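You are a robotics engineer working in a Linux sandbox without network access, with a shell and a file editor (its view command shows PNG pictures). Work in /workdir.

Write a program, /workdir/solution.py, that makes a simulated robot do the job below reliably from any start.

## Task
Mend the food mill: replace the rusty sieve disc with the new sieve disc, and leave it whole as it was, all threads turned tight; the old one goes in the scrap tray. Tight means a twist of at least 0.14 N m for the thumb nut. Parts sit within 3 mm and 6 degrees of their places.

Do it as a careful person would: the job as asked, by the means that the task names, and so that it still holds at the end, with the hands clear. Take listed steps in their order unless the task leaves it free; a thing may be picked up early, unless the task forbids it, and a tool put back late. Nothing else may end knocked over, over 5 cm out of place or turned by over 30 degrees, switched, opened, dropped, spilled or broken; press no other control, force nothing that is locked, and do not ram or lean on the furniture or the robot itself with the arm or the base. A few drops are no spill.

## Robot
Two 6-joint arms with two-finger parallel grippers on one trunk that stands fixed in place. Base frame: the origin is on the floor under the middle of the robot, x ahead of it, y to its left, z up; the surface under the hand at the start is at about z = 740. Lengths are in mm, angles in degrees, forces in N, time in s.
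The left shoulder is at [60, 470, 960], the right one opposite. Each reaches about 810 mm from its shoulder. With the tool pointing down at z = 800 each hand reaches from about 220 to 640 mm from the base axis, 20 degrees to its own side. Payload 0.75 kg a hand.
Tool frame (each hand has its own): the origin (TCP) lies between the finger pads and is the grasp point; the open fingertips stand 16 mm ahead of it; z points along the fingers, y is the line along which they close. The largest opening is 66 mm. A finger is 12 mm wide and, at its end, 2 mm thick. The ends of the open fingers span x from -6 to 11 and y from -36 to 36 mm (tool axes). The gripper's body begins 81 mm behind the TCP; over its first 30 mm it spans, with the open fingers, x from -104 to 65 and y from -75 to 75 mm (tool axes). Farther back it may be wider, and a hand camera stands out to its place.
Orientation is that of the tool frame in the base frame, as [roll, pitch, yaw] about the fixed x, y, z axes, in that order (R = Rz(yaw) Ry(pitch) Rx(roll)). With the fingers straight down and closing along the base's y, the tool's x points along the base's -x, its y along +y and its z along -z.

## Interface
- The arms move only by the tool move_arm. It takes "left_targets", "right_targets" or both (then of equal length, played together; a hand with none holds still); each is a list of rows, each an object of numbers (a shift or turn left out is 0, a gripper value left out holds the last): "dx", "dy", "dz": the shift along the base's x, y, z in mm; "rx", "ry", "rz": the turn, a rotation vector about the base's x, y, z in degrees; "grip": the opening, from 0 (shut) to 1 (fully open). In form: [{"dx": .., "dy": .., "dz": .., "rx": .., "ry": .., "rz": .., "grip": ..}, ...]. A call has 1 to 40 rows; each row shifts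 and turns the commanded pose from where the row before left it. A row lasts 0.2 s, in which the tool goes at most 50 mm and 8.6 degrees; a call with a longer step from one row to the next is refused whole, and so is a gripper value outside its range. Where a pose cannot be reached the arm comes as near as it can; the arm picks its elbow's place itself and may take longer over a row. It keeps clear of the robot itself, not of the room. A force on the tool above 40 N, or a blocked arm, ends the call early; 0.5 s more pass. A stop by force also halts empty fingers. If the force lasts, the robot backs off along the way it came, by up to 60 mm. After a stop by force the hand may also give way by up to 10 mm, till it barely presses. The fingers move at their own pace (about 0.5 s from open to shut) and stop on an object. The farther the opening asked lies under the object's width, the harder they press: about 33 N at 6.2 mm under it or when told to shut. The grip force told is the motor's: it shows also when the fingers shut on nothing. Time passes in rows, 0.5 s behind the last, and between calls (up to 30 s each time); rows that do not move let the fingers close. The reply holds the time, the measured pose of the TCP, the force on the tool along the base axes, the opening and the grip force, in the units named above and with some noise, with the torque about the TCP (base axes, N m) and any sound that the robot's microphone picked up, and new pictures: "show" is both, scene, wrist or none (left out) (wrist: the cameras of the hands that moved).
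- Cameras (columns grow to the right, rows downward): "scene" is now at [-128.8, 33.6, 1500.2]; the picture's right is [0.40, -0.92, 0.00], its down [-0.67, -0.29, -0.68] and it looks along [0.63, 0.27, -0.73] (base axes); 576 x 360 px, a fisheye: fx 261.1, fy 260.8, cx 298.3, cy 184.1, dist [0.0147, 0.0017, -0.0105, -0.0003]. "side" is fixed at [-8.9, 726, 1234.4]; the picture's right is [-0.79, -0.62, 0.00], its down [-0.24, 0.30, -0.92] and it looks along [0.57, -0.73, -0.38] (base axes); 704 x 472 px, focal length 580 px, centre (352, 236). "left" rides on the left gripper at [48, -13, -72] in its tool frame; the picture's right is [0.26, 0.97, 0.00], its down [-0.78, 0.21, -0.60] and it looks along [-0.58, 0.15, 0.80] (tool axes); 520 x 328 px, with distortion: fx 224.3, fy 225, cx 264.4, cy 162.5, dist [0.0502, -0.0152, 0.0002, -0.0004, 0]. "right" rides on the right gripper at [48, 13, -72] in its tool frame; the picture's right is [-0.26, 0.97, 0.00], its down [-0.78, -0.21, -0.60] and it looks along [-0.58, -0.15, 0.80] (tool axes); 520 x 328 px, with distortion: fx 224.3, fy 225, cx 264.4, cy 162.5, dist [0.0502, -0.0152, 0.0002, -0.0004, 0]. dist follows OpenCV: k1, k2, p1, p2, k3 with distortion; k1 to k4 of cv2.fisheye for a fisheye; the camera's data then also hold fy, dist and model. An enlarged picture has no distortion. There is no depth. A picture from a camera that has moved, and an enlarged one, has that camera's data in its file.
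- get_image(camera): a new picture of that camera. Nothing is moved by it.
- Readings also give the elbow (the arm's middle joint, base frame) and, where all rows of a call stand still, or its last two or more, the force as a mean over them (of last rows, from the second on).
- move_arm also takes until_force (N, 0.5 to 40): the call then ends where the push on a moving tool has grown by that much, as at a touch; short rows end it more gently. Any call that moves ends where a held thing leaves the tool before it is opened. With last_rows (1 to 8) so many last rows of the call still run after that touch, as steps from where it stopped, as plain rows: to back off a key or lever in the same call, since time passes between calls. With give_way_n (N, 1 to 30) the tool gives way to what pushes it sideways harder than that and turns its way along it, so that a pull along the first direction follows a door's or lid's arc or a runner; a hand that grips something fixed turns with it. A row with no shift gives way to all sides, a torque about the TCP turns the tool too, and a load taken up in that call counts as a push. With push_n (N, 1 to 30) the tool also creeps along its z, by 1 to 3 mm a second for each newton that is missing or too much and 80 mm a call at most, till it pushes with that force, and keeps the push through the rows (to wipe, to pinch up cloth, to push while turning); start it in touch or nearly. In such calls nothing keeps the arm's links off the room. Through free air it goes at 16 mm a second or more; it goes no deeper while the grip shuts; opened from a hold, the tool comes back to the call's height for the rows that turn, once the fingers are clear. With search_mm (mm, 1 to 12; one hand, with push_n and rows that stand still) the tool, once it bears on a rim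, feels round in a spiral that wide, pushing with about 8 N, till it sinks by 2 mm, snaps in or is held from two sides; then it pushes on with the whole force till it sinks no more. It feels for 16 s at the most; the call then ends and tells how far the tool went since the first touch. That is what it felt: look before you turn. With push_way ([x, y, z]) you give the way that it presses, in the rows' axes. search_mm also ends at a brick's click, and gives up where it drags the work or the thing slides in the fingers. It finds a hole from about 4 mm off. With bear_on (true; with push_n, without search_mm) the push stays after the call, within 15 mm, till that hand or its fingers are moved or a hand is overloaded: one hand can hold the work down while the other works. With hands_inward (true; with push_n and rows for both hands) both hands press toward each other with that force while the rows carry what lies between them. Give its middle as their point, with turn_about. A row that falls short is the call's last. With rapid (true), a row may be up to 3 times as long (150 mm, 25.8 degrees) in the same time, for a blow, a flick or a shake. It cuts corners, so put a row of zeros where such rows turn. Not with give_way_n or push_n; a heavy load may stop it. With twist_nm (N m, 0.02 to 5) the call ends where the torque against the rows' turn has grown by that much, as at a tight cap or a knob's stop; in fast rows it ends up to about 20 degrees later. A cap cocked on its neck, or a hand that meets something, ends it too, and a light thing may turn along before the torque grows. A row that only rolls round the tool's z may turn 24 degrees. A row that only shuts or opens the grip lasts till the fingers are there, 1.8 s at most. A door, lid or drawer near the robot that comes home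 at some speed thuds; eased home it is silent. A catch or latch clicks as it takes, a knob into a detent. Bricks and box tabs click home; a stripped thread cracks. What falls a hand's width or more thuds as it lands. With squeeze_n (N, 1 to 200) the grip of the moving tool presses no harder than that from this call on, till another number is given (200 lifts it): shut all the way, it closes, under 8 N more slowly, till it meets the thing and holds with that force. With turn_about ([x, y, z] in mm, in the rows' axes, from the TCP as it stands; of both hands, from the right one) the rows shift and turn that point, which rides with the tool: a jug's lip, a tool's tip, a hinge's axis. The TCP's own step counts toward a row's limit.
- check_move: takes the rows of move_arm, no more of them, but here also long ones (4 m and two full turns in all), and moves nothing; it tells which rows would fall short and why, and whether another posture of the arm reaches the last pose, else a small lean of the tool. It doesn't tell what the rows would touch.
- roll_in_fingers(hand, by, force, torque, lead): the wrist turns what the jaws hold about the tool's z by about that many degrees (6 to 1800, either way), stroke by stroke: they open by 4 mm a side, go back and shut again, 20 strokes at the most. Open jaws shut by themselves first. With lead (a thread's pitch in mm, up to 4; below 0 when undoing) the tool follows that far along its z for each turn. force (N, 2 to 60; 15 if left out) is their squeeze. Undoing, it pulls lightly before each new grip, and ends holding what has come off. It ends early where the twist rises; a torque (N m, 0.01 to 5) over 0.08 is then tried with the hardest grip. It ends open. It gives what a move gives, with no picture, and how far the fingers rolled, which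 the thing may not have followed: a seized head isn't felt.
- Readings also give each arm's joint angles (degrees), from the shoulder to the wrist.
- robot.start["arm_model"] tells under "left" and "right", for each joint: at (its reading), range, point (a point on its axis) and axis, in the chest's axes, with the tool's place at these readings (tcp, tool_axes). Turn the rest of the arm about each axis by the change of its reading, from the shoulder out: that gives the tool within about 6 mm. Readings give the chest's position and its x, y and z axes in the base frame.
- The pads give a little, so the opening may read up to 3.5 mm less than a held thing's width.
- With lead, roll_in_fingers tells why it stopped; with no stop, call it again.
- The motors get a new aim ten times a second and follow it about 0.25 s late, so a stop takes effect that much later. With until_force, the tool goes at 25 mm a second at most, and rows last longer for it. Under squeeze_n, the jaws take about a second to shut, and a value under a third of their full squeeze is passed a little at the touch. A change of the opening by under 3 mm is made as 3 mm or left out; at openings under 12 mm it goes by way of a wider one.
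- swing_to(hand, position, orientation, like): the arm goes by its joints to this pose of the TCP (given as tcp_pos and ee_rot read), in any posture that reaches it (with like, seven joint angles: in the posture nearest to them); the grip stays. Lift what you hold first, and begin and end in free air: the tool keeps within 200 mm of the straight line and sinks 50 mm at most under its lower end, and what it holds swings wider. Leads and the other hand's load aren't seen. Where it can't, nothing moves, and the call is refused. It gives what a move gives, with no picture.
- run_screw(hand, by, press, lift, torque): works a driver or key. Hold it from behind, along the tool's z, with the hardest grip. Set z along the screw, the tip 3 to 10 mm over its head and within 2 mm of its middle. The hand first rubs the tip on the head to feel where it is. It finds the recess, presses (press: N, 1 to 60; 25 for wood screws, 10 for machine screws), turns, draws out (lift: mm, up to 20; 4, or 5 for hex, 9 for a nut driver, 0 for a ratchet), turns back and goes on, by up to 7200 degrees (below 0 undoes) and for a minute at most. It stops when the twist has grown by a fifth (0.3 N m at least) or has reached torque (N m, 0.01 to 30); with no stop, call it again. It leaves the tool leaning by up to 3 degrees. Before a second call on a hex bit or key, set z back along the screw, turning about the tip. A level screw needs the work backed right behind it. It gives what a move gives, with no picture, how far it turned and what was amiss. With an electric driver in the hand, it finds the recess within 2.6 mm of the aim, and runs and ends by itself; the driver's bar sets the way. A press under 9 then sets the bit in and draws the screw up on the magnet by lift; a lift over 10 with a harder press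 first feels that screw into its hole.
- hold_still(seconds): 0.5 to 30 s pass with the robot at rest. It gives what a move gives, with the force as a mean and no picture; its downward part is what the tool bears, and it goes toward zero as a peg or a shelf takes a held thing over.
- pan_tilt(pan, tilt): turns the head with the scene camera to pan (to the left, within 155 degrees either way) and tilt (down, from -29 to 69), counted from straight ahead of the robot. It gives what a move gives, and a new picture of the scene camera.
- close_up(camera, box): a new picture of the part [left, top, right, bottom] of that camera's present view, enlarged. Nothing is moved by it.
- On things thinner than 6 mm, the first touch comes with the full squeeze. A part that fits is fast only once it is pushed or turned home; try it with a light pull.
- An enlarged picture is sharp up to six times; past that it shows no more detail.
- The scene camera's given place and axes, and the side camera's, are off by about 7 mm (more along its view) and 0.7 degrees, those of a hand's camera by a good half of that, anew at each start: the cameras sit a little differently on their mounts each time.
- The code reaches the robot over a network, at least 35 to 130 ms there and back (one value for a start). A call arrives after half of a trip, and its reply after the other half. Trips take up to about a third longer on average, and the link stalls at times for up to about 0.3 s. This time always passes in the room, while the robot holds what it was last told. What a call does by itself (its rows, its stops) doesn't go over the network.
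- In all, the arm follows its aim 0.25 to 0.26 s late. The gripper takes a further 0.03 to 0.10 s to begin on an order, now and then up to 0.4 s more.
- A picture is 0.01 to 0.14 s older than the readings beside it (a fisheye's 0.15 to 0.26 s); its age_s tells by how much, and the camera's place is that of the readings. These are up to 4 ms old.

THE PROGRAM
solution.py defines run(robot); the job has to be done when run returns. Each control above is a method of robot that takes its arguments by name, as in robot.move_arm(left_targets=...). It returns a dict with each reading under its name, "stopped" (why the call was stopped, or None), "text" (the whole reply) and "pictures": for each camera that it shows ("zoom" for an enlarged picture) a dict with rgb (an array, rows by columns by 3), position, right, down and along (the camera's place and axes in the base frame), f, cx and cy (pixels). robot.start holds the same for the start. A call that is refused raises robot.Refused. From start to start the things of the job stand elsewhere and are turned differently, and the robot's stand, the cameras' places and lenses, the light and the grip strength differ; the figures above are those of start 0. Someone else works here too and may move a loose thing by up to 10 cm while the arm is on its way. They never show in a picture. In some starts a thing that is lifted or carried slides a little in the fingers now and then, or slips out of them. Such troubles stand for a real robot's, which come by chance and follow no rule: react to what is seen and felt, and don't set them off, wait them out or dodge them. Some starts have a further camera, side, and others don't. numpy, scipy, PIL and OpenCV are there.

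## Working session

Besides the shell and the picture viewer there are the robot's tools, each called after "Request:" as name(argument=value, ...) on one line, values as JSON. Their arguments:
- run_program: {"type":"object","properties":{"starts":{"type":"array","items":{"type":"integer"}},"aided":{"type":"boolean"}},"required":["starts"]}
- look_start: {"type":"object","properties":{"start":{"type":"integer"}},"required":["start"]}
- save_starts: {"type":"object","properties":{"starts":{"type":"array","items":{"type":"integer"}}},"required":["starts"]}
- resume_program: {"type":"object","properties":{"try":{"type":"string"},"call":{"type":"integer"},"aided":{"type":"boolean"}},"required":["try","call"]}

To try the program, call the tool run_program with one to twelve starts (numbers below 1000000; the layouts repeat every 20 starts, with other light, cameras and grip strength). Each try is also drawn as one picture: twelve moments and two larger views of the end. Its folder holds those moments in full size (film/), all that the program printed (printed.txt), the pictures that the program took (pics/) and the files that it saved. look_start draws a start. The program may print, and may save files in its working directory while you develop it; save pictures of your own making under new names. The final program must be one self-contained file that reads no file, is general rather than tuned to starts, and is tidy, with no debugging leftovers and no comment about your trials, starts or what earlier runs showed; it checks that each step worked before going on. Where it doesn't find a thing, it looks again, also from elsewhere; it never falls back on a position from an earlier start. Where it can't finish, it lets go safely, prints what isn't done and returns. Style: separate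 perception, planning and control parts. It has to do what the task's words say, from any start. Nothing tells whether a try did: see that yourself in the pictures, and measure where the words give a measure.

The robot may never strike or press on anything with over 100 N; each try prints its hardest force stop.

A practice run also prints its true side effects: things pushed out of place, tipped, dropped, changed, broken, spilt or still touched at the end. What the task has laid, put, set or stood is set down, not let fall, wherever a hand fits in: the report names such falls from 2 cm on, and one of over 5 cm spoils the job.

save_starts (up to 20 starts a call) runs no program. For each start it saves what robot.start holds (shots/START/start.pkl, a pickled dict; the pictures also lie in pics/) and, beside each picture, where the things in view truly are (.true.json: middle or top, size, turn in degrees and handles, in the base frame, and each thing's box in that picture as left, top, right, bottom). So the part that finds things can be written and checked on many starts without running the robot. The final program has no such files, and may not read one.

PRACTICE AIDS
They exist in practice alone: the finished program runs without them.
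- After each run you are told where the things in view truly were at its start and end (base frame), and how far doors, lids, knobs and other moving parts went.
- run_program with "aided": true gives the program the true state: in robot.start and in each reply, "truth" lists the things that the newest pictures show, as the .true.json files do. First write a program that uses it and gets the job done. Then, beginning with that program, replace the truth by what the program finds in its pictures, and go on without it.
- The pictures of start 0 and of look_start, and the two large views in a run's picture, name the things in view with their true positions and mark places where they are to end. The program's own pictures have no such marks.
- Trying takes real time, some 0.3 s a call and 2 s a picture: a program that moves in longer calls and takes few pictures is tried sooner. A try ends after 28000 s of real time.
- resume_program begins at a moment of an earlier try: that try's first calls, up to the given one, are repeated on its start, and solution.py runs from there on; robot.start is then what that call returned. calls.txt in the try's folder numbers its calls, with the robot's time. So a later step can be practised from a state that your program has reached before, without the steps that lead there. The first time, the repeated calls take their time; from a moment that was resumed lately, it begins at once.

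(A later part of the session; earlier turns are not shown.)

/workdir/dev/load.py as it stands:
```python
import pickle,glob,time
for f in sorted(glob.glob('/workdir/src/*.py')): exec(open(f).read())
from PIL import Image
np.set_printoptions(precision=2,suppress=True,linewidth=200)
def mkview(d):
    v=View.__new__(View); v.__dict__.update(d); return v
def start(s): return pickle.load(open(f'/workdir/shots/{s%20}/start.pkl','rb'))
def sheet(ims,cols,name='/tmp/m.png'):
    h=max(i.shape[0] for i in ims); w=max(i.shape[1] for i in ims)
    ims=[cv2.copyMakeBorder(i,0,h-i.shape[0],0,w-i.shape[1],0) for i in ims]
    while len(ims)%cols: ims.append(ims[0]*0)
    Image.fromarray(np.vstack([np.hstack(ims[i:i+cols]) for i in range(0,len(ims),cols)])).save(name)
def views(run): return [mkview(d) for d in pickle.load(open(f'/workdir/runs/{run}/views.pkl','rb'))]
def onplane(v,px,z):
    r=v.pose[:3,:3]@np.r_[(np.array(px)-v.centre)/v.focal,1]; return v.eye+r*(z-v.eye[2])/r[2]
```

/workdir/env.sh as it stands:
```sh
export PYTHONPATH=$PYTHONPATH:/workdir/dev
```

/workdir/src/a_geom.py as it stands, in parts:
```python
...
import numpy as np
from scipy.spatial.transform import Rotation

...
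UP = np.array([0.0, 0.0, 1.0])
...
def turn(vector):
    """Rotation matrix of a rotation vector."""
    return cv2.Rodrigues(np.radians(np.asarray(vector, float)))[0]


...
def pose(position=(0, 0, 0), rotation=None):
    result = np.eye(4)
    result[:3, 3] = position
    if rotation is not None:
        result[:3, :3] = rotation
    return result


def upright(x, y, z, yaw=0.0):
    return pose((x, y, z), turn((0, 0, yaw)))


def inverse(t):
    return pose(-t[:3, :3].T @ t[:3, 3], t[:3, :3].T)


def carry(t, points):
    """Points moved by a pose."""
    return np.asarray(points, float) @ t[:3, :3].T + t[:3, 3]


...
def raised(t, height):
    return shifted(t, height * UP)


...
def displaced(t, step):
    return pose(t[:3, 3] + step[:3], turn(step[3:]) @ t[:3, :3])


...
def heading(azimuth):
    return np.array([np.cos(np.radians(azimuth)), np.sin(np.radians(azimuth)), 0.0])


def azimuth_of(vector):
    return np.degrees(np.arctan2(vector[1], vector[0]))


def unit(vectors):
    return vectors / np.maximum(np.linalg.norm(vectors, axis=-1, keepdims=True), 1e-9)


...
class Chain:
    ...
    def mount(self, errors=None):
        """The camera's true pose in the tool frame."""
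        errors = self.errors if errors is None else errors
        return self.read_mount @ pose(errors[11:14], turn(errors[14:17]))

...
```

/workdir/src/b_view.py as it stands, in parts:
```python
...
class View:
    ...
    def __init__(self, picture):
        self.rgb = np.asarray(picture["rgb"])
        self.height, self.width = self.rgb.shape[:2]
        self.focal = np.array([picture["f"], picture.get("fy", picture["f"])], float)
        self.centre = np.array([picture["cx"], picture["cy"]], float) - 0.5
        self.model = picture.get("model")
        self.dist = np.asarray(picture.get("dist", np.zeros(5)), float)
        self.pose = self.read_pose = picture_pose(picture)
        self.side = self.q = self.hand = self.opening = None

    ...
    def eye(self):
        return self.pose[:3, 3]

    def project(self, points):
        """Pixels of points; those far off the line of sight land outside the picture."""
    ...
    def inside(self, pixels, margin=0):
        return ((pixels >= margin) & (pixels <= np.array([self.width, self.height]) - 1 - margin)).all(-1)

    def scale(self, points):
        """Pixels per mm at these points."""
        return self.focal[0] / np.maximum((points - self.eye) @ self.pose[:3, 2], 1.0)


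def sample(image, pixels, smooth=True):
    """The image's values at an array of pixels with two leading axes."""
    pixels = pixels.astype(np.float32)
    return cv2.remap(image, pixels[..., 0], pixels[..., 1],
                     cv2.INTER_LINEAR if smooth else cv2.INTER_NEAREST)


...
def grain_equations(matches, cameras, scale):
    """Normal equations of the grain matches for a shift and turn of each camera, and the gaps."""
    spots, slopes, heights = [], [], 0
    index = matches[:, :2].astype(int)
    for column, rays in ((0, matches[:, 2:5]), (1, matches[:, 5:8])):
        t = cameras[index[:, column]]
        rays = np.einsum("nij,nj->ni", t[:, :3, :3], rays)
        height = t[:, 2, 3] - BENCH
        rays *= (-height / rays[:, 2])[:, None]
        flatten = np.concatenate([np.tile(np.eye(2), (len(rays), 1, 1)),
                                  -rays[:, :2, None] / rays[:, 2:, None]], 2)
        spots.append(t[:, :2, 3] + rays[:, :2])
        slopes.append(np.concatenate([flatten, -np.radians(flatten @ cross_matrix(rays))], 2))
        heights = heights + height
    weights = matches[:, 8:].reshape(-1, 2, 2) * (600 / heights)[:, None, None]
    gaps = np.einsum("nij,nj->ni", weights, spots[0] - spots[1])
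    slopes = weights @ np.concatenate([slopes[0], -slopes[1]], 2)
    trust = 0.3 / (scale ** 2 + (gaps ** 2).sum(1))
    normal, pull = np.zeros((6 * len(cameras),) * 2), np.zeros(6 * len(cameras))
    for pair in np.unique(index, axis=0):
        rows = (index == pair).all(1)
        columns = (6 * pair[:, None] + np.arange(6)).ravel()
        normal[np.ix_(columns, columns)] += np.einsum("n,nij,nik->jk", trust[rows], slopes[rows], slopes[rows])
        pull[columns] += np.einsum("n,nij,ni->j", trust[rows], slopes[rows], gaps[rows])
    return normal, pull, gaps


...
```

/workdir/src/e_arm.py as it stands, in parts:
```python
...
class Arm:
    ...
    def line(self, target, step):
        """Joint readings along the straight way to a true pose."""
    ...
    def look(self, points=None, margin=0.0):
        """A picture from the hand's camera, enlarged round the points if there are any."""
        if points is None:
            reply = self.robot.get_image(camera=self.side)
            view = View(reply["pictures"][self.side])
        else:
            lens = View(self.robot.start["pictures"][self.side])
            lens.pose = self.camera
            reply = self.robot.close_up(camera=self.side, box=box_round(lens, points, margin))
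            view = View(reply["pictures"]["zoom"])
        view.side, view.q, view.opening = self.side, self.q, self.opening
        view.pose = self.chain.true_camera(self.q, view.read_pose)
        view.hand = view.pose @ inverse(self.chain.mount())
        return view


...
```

View /tmp/m.png

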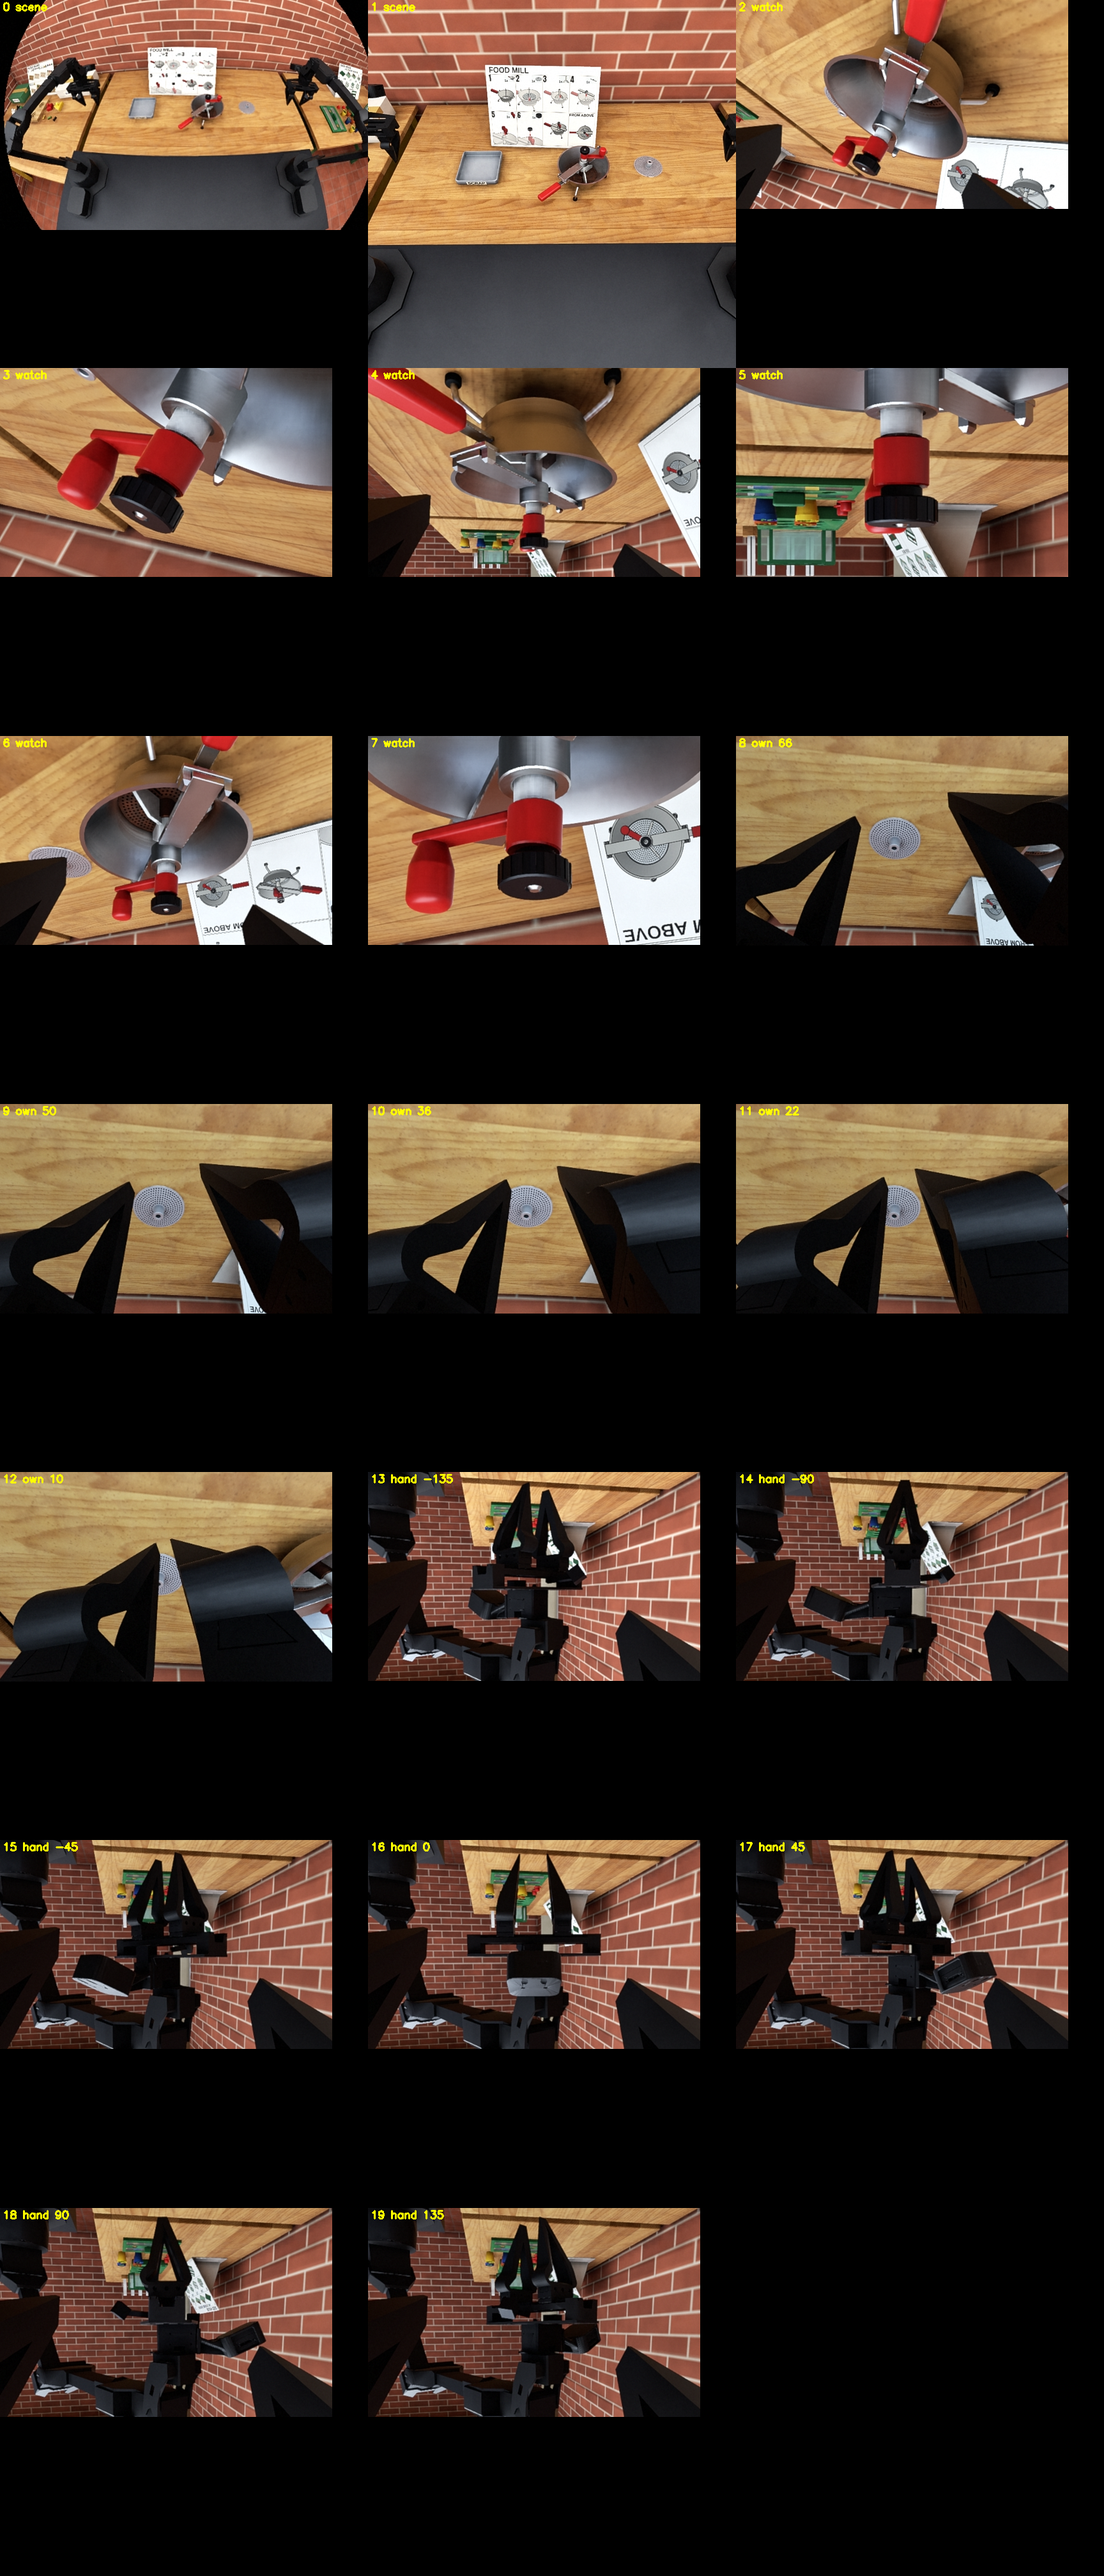

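```bash
cd /workdir && . env.sh && cat >> dev/load.py <<'E'
def rectify(v,frame,us,vs_,k=3,grid=10,gain=1.0):
    """frame: pose; picture of its x-y plane"""
    U,V=np.meshgrid(np.arange(us[0],us[1],1/k),np.arange(vs_[0],vs_[1],1/k))
    im=sample(v.rgb,v.project(carry(frame,np.stack([U,V,0*U],-1))))
    im=(255*(im/255.)**gain).astype(np.uint8); ov=im.copy()
    for u in range(int(np.ceil(us[0]/grid))*grid,us[1],grid):
        x=int(round((u-us[0])*k)); cv2.line(ov,(x,0),(x,9999),(0,255,255) if u%(5*grid) else (255,255,0),1)
        if u%(2*grid)==0: cv2.putText(im,str(u),(x-8,10),0,0.35,(255,255,0),1); cv2.putText(ov,str(u),(x-8,10),0,0.35,(255,255,0),1)
    for u in range(int(np.ceil(vs_[0]/grid))*grid,vs_[1],grid):
        y=int(round((u-vs_[0])*k)); cv2.line(ov,(0,y),(9999,y),(0,255,255) if u%(5*grid) else (255,255,0),1)
        if u%(2*grid)==0: cv2.putText(im,str(u),(0,y+3),0,0.35,(255,255,0),1); cv2.putText(ov,str(u),(0,y+3),0,0.35,(255,255,0),1)
    return cv2.addWeighted(im,.75,ov,.25,0)
XZ=pose((0,0,0),np.array([[1,0,0],[0,0,1],[0,-1,0.]]).T); YZ=pose((0,0,0),np.array([[0,1,0],[0,0,1],[1,0,0.]]).T)
E
python3 - <<'E'
from load import *
vs=views('019_start0')
for i in (14,16,18): print(carry(inverse(vs[i].other),vs[i].eye))
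sheet([rectify(vs[14],vs[14].other@XZ,(-130,130),(-220,30),gain=.45),rectify(vs[16],vs[16].other@YZ,(-130,130),(-220,30),gain=.45),rectify(vs[18],vs[18].other@XZ,(-130,130),(-220,30),gain=.45)],2)
E
```

```text
[  -0.45 -359.37 -105.29]
[-359.38   -0.71 -103.3 ]
[   0.22  359.5  -103.78]
```

View /tmp/m.png

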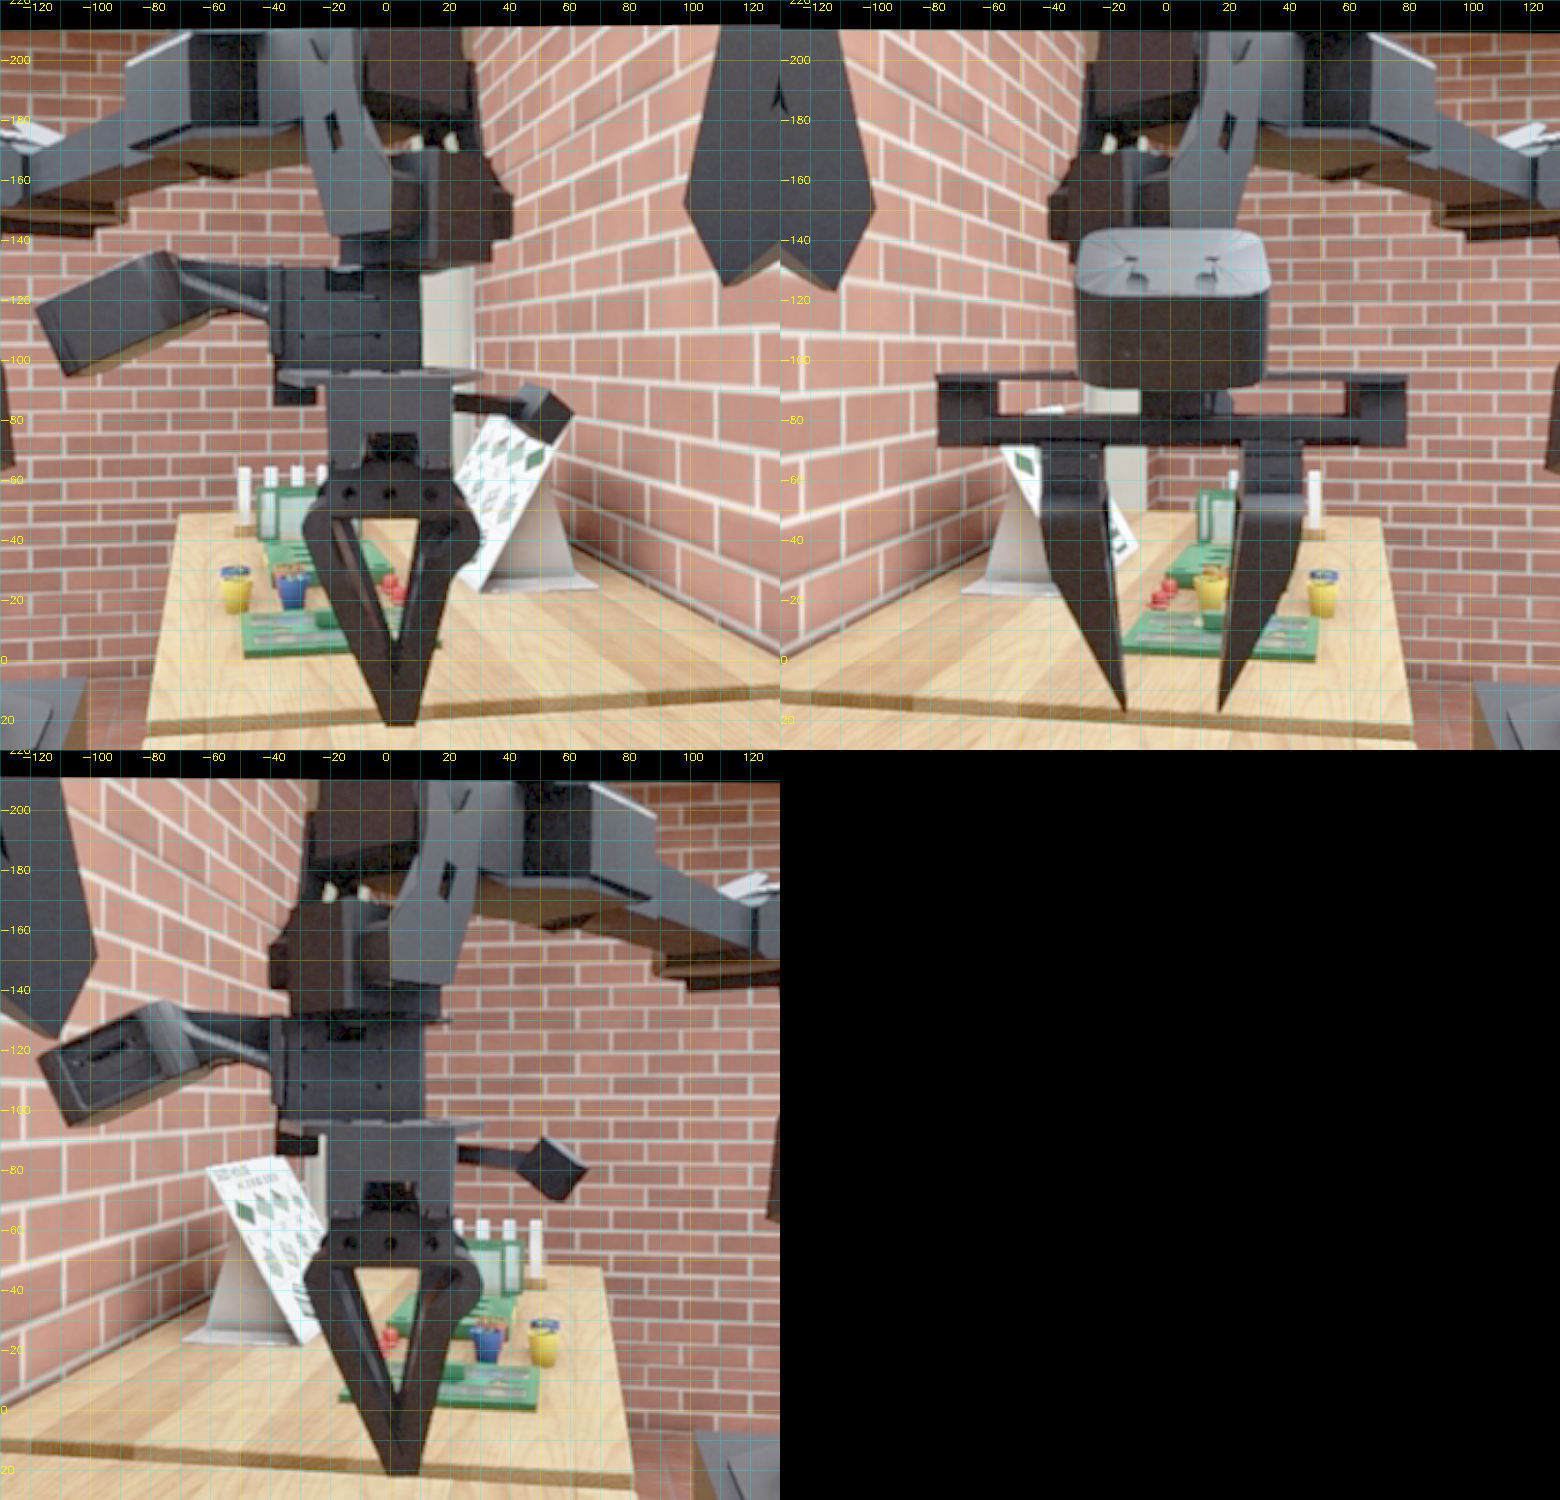

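```bash
cd /workdir && . env.sh && python3 - <<'E'
from load import *
vs=views('019_start0'); mv=[mkview(x) for x in pickle.load(open('dev/mv0.pkl','rb'))]
c=np.array([464.4,-78.7,740])
def facing(v,c,az=None):
    az=azimuth_of(c-v.eye)-90 if az is None else az
    return pose(c,np.array([heading(az),-UP,np.cross(heading(az),-UP)]).T)
a=rectify(vs[5],facing(vs[5],c),(-40,40),(-175,-85),k=8,grid=5,gain=.6)
b=rectify(vs[7],facing(vs[7],c,-88),(-25,75),(-175,-85),k=8,grid=5,gain=.6)
d=rectify(vs[4],facing(vs[4],c),(-130,130),(-170,10),k=3,gain=.7)
e=rectify(mv[8],upright(*c[:2],832,-48),(-215,115),(-110,110),k=2.4,gain=.7)
sheet([a,b,d,e],2)
E
```

```text
(no output)
```

View /tmp/m.png

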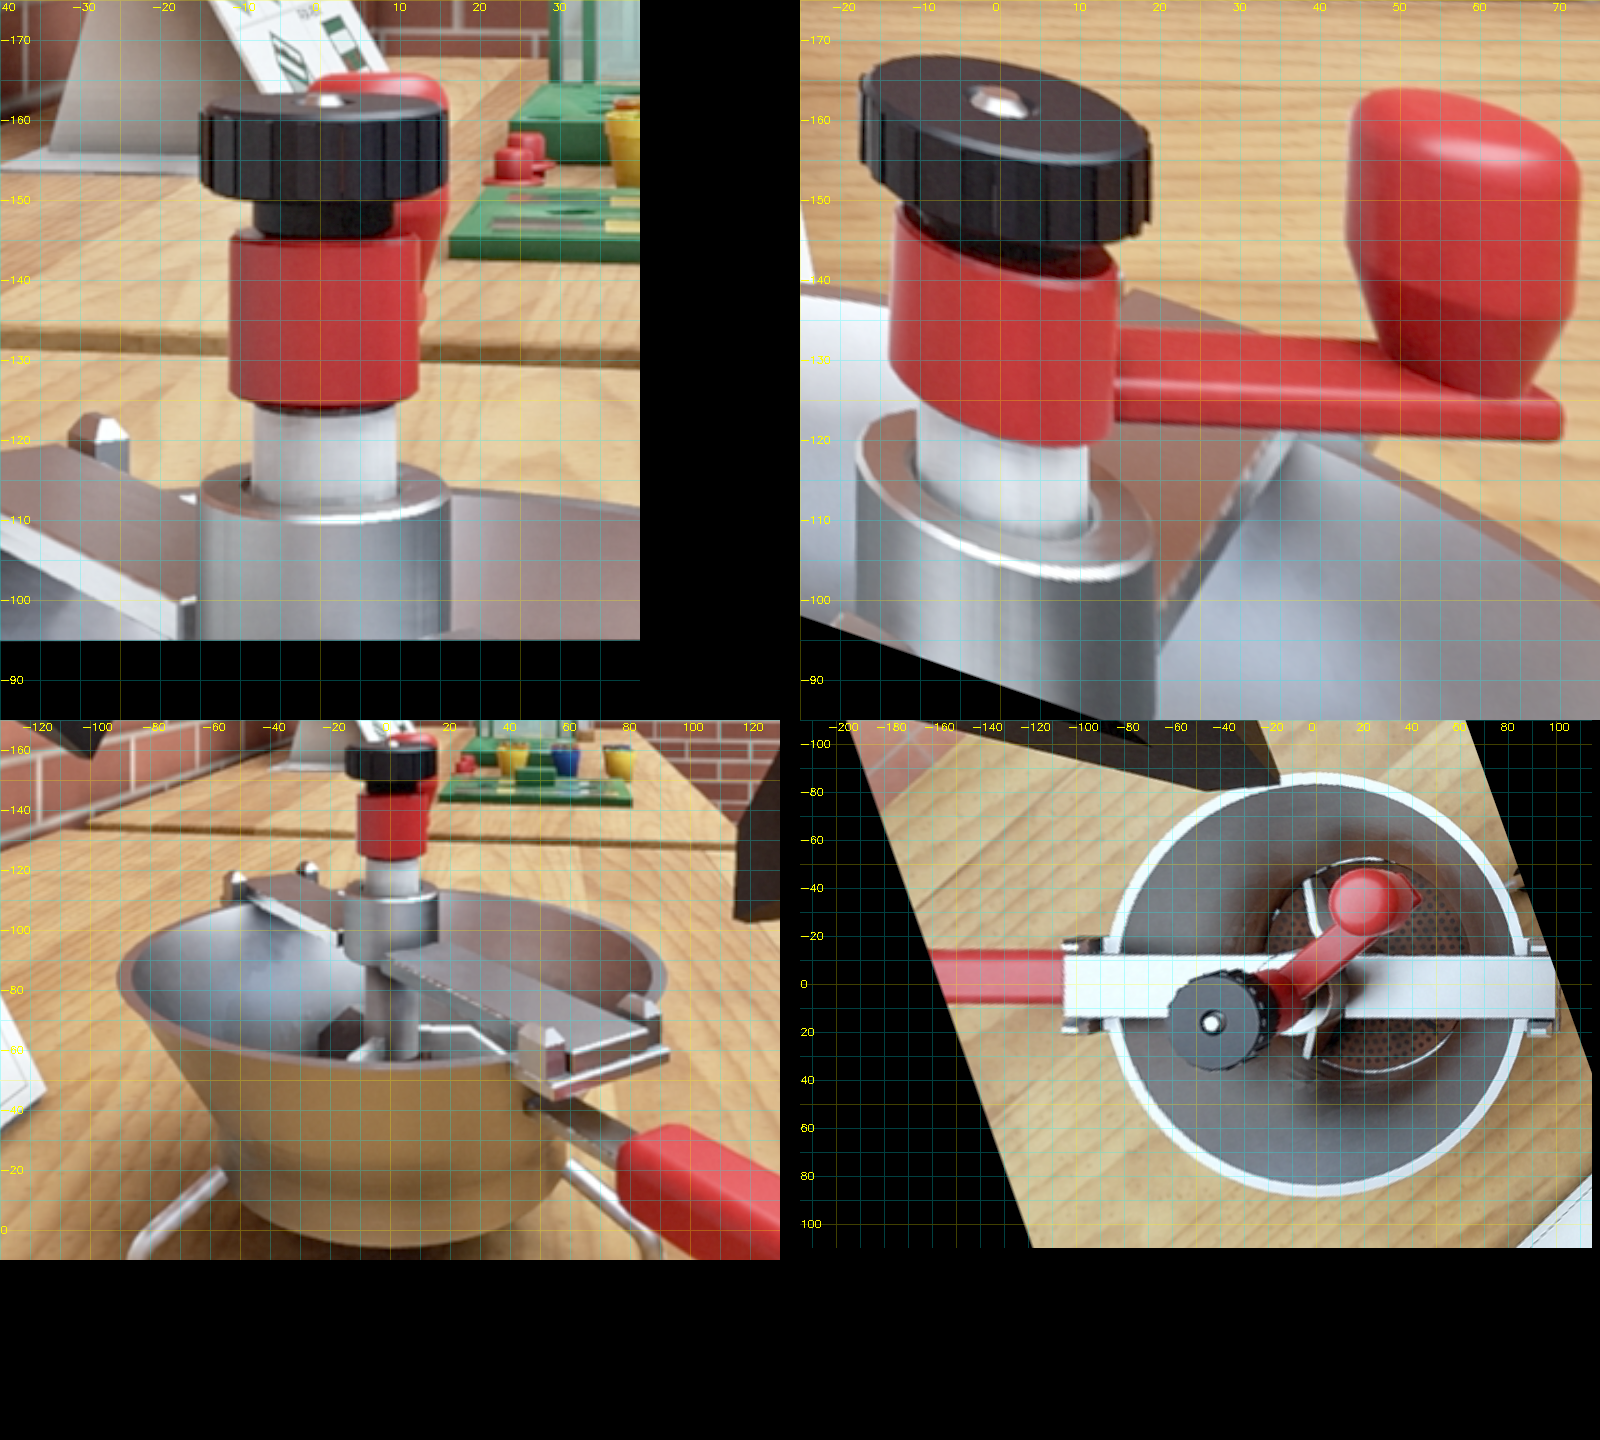

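```bash
cd /workdir && . env.sh && sed -i 's/^from scipy.spatial.transform import Rotation/from scipy.spatial import ConvexHull\nfrom scipy.spatial.transform import Rotation/' src/a_geom.py && cat > src/b_shape.py <<'E'


# =============================================================================
# Shapes: things as sets of convex solids
# =============================================================================

class Solid:
    """A convex body, with points along its edges. A hollow one is open at the top."""

    def __init__(self, corners, step=3.0, hollow=False):
        hull = ConvexHull(corners)
        self.corners = hull.points[hull.vertices]
        self.planes = np.unique(hull.equations.round(4), axis=0)
        self.hollow = hollow
        normals, self.samples = hull.equations[:, :3], []
        for face, (triangle, neighbours) in enumerate(zip(hull.simplices, hull.neighbors)):
            for k, other in enumerate(neighbours):
                if other > face and normals[face] @ normals[other] < 0.9999:
                    a, b = hull.points[np.delete(triangle, k)]
                    count = int(np.linalg.norm(b - a) / step) + 1
                    self.samples += [[a + (b - a) * (i + 0.5) / count, (b - a) / count,
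                                      normals[face], normals[other]] for i in range(count)]

    def depth(self, points):
        """How far the points lie inside; negative outside."""
        return -(points @ self.planes[:, :3].T + self.planes[:, 3]).max(-1)

    def hides(self, eye, points, margin):
        """Whether the solid, grown by the margin, lies between the eye and each point."""
        near = points @ self.planes[:, :3].T + self.planes[:, 3] - margin
        far = self.planes[:, :3] @ eye + self.planes[:, 3] - margin
        crossing = near / np.where(near == far, 1e-9, near - far)
        enters = np.where(near > 0, np.where(far > 0, 2.0, crossing), 0.0).max(1)
        leaves = np.where((far > 0) & (near <= 0), crossing, 1.0)
        hidden = enters < leaves.min(1)
        if self.hollow:
            hidden &= (enters > 0) | (self.planes[leaves.argmin(1), 2] < 0.99)
        return hidden


def lathe(*profile, at=(0, 0), sides=24, **options):
    """A solid of revolution from (radius, height) pairs."""
    ring = np.array([heading(a) for a in np.arange(sides) * 360 / sides])
    return Solid(np.vstack([ring * r + (*at, z) for r, z in profile]), **options)


def box(xs, ys, zs):
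    return np.array([(x, y, z) for x in xs for y in ys for z in zs], float)


def bore(radius, height, **options):
    """The edge of a hole in a flat top."""
    return lathe((radius, height + 0.02), (0, height - radius), **options)


class Shape:
    """A rigid thing's surface, in its own frame."""

    def __init__(self, *solids):
        self.solids = solids
        samples = np.array([sample for solid in solids for sample in solid.samples])
        self.points, self.spans, self.normals = samples[:, 0], samples[:, 1], samples[:, 2:]
        self.sharp = (self.normals[:, 0] * self.normals[:, 1]).sum(1) < 0.6
        self.corners = np.vstack([solid.corners for solid in solids])

    def hides(self, eye, points, margin=-0.1):
        hidden = np.zeros(len(points), bool)
        for solid in self.solids:
            hidden[~hidden] = solid.hides(eye, points[~hidden], margin)
        return hidden

    def edges(self, eye):
        """The edge points that an eye sees: place, outward way across, way along, and length."""
        rays = unit(self.points - eye)
        facing = np.einsum("nij,nj->ni", self.normals, rays) < 0
        seen = (facing[:, 0] != facing[:, 1]) | (facing.all(1) & self.sharp)
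        seen[seen] = ~self.hides(eye, self.points[seen])
        across = np.cross(self.spans[seen], rays[seen])
        across *= np.where((across * self.normals[seen].sum(1)).sum(1) < 0, -1, 1)[:, None]
        return self.points[seen], unit(across), unit(self.spans[seen]), np.linalg.norm(across, axis=1)


def finger(side):
    """One finger, with its tip's inner face in the plane y = 0."""
    return Shape(Solid(np.vstack([box((-2, 9), (0, 2), (16,)), box((-27, 28), (3, 27), (-42,)),
                                  box((-20, 20), (5, 27), (-74,))]) * (1, side, 1)))


FINGERS = {side: finger(side) for side in (-1, 1)}
PALM = Shape(Solid(box((-21, 21), (-75, 75), (-96, -74))),
             Solid(box((-39, 28), (-26, 26), (-132, -85))),
             Solid(np.vstack([box((-118, -40), (-25, 25), (-118, -136)), box((-107,), (-25, 25), (-95,))])),
             Solid(np.vstack([box((21, 65), (-24, 24), (-80, -90)), box((55,), (-24, 24), (-69,))])),
             lathe((42, -132), (42, -225), sides=8))


def fingers_at(tool, opening):
    """The fingers' shapes and poses."""
    return [(shape, tool @ pose((0, side * opening / 2, 0))) for side, shape in FINGERS.items()]
E
cat > dev/dims.py <<'E'
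D=dict(rim_o=88.4,rim_i=83.9,rim_z=92,wall_r=56,wall_z=36,bot_z=22,sh_r=4,sh_z=146,th_r=3,tip_z=163,tip_r=2.1,
 h0=125,h1=197,hw=11,hz0=68,hz1=86,peg0=91,peg1=101,pegy0=14.2,pegy1=20.5,pegz=101,pegt=105,
 foot_r=97,foot_R=9,foot_z=8,
 d_r=53.5,d_z=3,d_hr=10,d_hz=26,d_b=5.2,
 p_r=9,p_z0=22,p_z1=88,p_b=5.2,b0=12.5,b1=51,bt=2,bz=26,bz1=10,bx=32,
 r_r=16,r_z=22,r_b=10.3,r_l=101,r_w=13,r_t=4,r_0=15.5,
 c_r=12,c_z=21,c_b=5.2,c_l=66,c_w=7,c_t=5,k_x=56,k_r0=7.5,k_r=12.3,k_z1=17,k_z2=34,k_z3=39,k_r3=8,
 n_r=15,n_z=16,n_z0=5.5,n_c=9,n_b=4)
def build(D):
    g=type('o',(),D)
    bowl=Shape(lathe((g.wall_r,g.wall_z),(g.rim_o,g.rim_z),sides=64,step=8,hollow=True),
        lathe((g.wall_r,g.bot_z),(g.wall_r,g.wall_z),sides=48,step=8,hollow=True),
        lathe((g.rim_i,g.rim_z+.02),(g.rim_i-.3,g.rim_z-.2),sides=64,step=9,hollow=True),
        lathe((g.sh_r,30),(g.sh_r,g.sh_z),sides=16), lathe((g.th_r,g.sh_z),(g.th_r,g.tip_z-.9),(g.tip_r,g.tip_z),sides=16),
        Solid(box((-g.h1,-g.h0),(-g.hw,g.hw),(g.hz0,g.hz1)),5),
        *[Solid(np.vstack([box((g.peg0,g.peg1),(g.pegy0,g.pegy1),(92,g.pegz)),box((g.peg0+3,g.peg1-3),(g.pegy0+2,g.pegy1-2),(g.pegt,))])*(x,y,1),5) for x in(1,-1) for y in(1,-1)],
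        *[lathe((g.foot_R,0),(g.foot_R,g.foot_z),at=g.foot_r*heading(a)[:2],sides=12) for a in D.get('feet',(30,150,270))])
    disc=Shape(lathe((g.d_r,0),(g.d_r,g.d_z),sides=48,step=8),lathe((g.d_hr,g.d_z),(g.d_hr,g.d_hz)),bore(g.d_b,g.d_hz))
    blade=np.vstack([box((g.b0,g.b1),(-g.bt,g.bt),(0,g.bz1)),box((g.b0,g.bx),(-g.bt,g.bt),(g.bz,))])
    paddle=Shape(lathe((g.p_r,g.p_z0),(g.p_r,g.p_z1)),bore(g.p_b,g.p_z1),*[Solid(blade@turn((0,0,a))) for a in(0,120,240)])
    bridge=Shape(lathe((g.r_r,0),(g.r_r,g.r_z)),bore(g.r_b,g.r_z),*[Solid(box((s*g.r_0,s*g.r_l),(-g.r_w,g.r_w),(0,g.r_t)),5) for s in(1,-1)])
    crank=Shape(lathe((g.c_r,0),(g.c_r,g.c_z)),bore(g.c_b,g.c_z),Solid(box((10,g.c_l),(-g.c_w,g.c_w),(0,g.c_t))),
        lathe((g.k_r0,g.c_t),(g.k_r,g.k_z1),(g.k_r,g.k_z2),(g.k_r-1.2,g.k_z3-1.7),(g.k_r3,g.k_z3),at=(g.k_x,0)))
    nut=Shape(lathe((g.n_r,g.n_z0),(g.n_r,g.n_z)),lathe((g.n_c,0),(g.n_c,g.n_z0)),bore(g.n_b,g.n_z))
    return dict(bowl=bowl,disc=disc,paddle=paddle,bridge=bridge,crank=crank,nut=nut)
E
git mv -k src/b_view.py src/c_view.py 2>/dev/null || mv src/b_view.py src/c_view.py
cat > src/d_fit.py <<'E'


# =============================================================================
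# Perception: fitting shapes to the edges in pictures
# =============================================================================

def freedom(shift, yaw=0.0, height=0.0, lean=0.0):
    """The steps (rows of shift and turn) by which a thing may lie off a guess."""
    steps = np.diag([shift, shift, height, lean, lean, yaw]).astype(float)
    return steps[steps.any(1)]


def edge_tensor(view):
    """For each pixel, the products of the colour gradients: xx, xy and yy."""
    if getattr(view, "tensor", None) is None:
        levels = cv2.GaussianBlur(np.log(view.rgb.astype(np.float32) + 20), (0, 0), 0.9)
        levels -= 0.4 * levels.mean(2, keepdims=True)
        x, y = (cv2.Sobel(levels, cv2.CV_32F, *order) / 8 for order in ((1, 0), (0, 1)))
        view.tensor = np.dstack([(x * x).sum(2), (x * y).sum(2), (y * y).sum(2)])
    return view.tensor


def seen_edges(shape, at, view, others):
    """The shape's edge points that a view shows, as Shape.edges gives them, in base axes."""
    points, across, along, lengths = shape.edges(carry(inverse(at), view.eye))
    points, across, along = carry(at, points), across @ at[:3, :3].T, along @ at[:3, :3].T
    seen = view.inside(view.project(points), 2) & (lengths > 0.1)
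    covers = [(other, place, -0.1) for other, place in others] + [(*finger, 0.5) for finger in view.fingers]
    for other, place, margin in covers:
        back = inverse(place)
        seen[seen] = ~other.hides(carry(back, view.eye), carry(back, points[seen]), margin)
    return points[seen], across[seen], along[seen], lengths[seen]


def edge_peaks(view, points, across, along, reach, count):
    """The strongest edges of a picture that run like the model's: their offsets in mm, and strengths."""
    pixels = view.project(points)
    stride, tangent = (10 * (view.project(points + 0.1 * way) - pixels) for way in (across, along))
    tangent = unit(tangent)
    step = 0.7 / np.median(np.linalg.norm(stride, axis=1))
    offsets = np.arange(-int(reach / step) - 3, int(reach / step) + 4) * step
    lines = pixels[:, None] + offsets[:, None] * stride[:, None]
    xx, xy, yy = sum(sample(edge_tensor(view), lines + k * tangent[:, None])
                     for k in (-1.5, 0, 1.5)).transpose(2, 0, 1) / 3
    tx, ty = tangent[:, :1], tangent[:, 1:]
    askew = np.maximum(xx * tx * tx + 2 * xy * tx * ty + yy * ty * ty, 0)
    level = np.sqrt(np.maximum(xx + yy - askew, 0))
    before, here, after = level[:, :-2], level[:, 1:-1], level[:, 2:]
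    clear = np.maximum(level - 1.3 * np.sqrt(askew), 0)[:, 1:-1] * ((here > before) & (here >= after))
    best = np.argsort(-clear, 1)[:, :count]
    places = offsets[1:-1] + step * 0.5 * (after - before) / np.maximum(2 * here - before - after, 1e-9)
    places, clear = (np.take_along_axis(values, best, 1) for values in (places, clear))
    places, clear = (np.pad(values, ((0, 0), (0, count - best.shape[1]))) for values in (places, clear))
    return np.where(clear > 0, places, 0), clear / (clear + 0.025)


class Match:
    """A shape's edges at one pose, with the pictures' edges near each."""

    def __init__(self, shape, at, views, steps, others, reach=None):
        slopes, blur, weights, offsets, strengths = ([] for _ in range(5))
        for view in views:
            points, across, along, lengths = seen_edges(shape, at, view, others)
            if len(points) < 5:
                continue
            slopes.append(np.c_[across, np.radians(np.cross(points - at[:3, 3], across))] @ steps.T)
            far = reach or np.percentile(np.linalg.norm(slopes[-1], axis=1), 90) + 1
            blur.append(np.hypot(0.35, 0.6 / view.scale(points)))
            weights.append(lengths / blur[-1] ** 2)
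            found = edge_peaks(view, points, across, along, far, 4 if reach else 12)
            offsets.append(found[0])
            strengths.append(found[1])
        self.empty = not slopes
        if slopes:
            self.slopes, self.blur, self.weights, self.offsets, self.strengths = (
                np.concatenate(values) for values in (slopes, blur, weights, offsets, strengths))

    def nearness(self, moves, blur):
        """How well each peak lies on its model edge after these moves, and the gaps."""
        gaps = self.offsets - moves[..., None]
        return self.strengths * np.exp(-0.5 * (gaps / blur[:, None]) ** 2), gaps

    def support(self, amounts):
        """The share of the edges that the pictures confirm."""
        return self.nearness(amounts @ self.slopes.T, self.blur)[0].max(-1) @ self.weights / self.weights.sum()

    def improve(self, amounts, blur):
        """One step toward the peaks, for rows of amounts of the free steps."""
        nearness, gaps = self.nearness(amounts @ self.slopes.T, np.hypot(self.blur, blur))
        nearness *= self.strengths
        gaps = (nearness ** 2 * gaps).sum(-1) / ((nearness ** 2).sum(-1) + 1e-12)
        weighed = (nearness.max(-1) * self.weights)[..., None] * self.slopes
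        normal = weighed.transpose(0, 2, 1) @ self.slopes + 20 * np.eye(self.slopes.shape[1])
        return amounts + np.linalg.solve(normal, (weighed * gaps[..., None]).sum(1)[..., None])[..., 0]

    def guesses(self, count):
        """The most promising amounts of the free steps, from a search over all their range."""
        sizes = np.sqrt(self.weights @ self.slopes ** 2 / self.weights.sum())
        blur = 0.4
        while np.prod(2 * np.round(sizes / blur / 1.5) + 1) > 12000:
            blur *= 1.15
        ranges = [np.linspace(-1, 1, 2 * n + 1) * min(n, 1) for n in np.round(sizes / blur / 1.5).astype(int)]
        grid = np.stack(np.meshgrid(*ranges), -1).reshape(-1, len(sizes))
        half = int(np.abs(self.offsets).max() / blur * 2) + 4
        table = self.nearness(np.arange(-half, half + 1)[:, None] * blur / 2, np.hypot(self.blur, blur))[0].max(-1)
        table = (table - table.mean(0)).astype(np.float32)
        columns = np.arange(len(self.weights))
        scores = np.concatenate([
            table[np.clip(np.rint(part @ self.slopes.T * (2 / blur)).astype(int) + half, 0, 2 * half), columns]
            @ self.weights for part in np.array_split(grid, len(grid) // 500 + 1)])
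        found = grid[np.argsort(-scores)[:40]]
        for share in (1, 1, 0.5, 0.5, 0, 0, 0):
            found = self.improve(found, share * blur)
        chosen = []
        for amounts in found[np.argsort(-self.support(found))]:
            if all(np.linalg.norm((amounts - other) * sizes) > 1.0 for other in chosen):
                chosen.append(amounts)
        return chosen[:count]


def fit(shape, guess, views, steps, others=(), tries=2):
    """The pose near a guess at which a shape fits the pictures best, and its support."""
    match = Match(shape, guess, views, steps, others)
    best = guess, 0.0
    for amounts in [] if match.empty else match.guesses(tries):
        at, support = displaced(guess, amounts @ steps), 0.0
        for blur in (0.5, 0.0):
            near = Match(shape, at, views, steps, others, reach=2.5)
            if near.empty:
                break
            amounts = np.zeros((1, len(steps)))
            for _ in range(6):
                amounts = near.improve(amounts, blur)
            at, support = displaced(at, amounts[0] @ steps), near.support(amounts)[0]
        if support > best[1]:
            best = at, support
    return best
E
python3 - <<'E'
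import re
s=open('src/c_view.py').read()
s=s.replace("self.side = self.q = self.hand = self.opening = None","self.side = self.q = self.tensor = None\n        self.fingers = []")
open('src/c_view.py','w').write(s)
s=open('src/e_arm.py').read()
s=s.replace("view.side, view.q, view.opening = self.side, self.q, self.opening","view.side, view.q = self.side, self.q")
s=s.replace("view.hand = view.pose @ inverse(self.chain.mount())","view.fingers = fingers_at(view.pose @ inverse(self.chain.mount()), self.opening)")
open('src/e_arm.py','w').write(s)
s=open('dev/load.py').read()
s=s.replace("v.__dict__.update(d); return v","v.__dict__.update(d); v.fingers=fingers_at(d['hand'],d['opening']) if d.get('hand') is not None else []; v.tensor=None; return v")
s+='''
def overlay(v,items,k=1,gain=.7,text=None):
    im=cv2.resize((255*(v.rgb/255.)**gain).astype(np.uint8),None,fx=k,fy=k,interpolation=cv2.INTER_CUBIC)
    for i,(sh,at) in enumerate(items):
        p,a,t,l=seen_edges(sh,at,v,[o for j,o in enumerate(items) if j!=i])
        for x in (v.project(p)+.5)*k-.5: cv2.circle(im,tuple(np.round(x*16).astype(int)),14,[(0,255,0),(255,0,255),(0,255,255),(255,255,0)][i%4],-1,cv2.LINE_AA,4)
    if text: cv2.putText(im,text,(4,16),0,0.5,(255,255,0),2)
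    return im
'''
open('dev/load.py','w').write(s)
E
python3 - <<'E'
from load import *
exec(open('dev/dims.py').read())
t=time.time(); S=build(D); print(time.time()-t,{k:len(s.points) for k,s in S.items()})
vs=views('019_start0'); mv=[mkview(x) for x in pickle.load(open('dev/mv0.pkl','rb'))]
M=upright(464.4,-78.7,740,-48)
items=[(S['bowl'],M),(S['disc'],raised(M,33)),(S['paddle'],raised(M,37)),(S['bridge'],raised(M,92)),(S['crank'],raised(M,125)@upright(0,0,0,-40)@pose((0,0,0),turn((0,3,0)))),(S['nut'],raised(M,146))]
sheet([overlay(v,items,1.5) for v in (vs[2],vs[4],vs[6],vs[7],mv[0],mv[2],mv[6],mv[14])],2)
E
```

```text
0.06206536293029785 {'bowl': 2476, 'disc': 480, 'paddle': 978, 'bridge': 632, 'crank': 1016, 'nut': 360}
```

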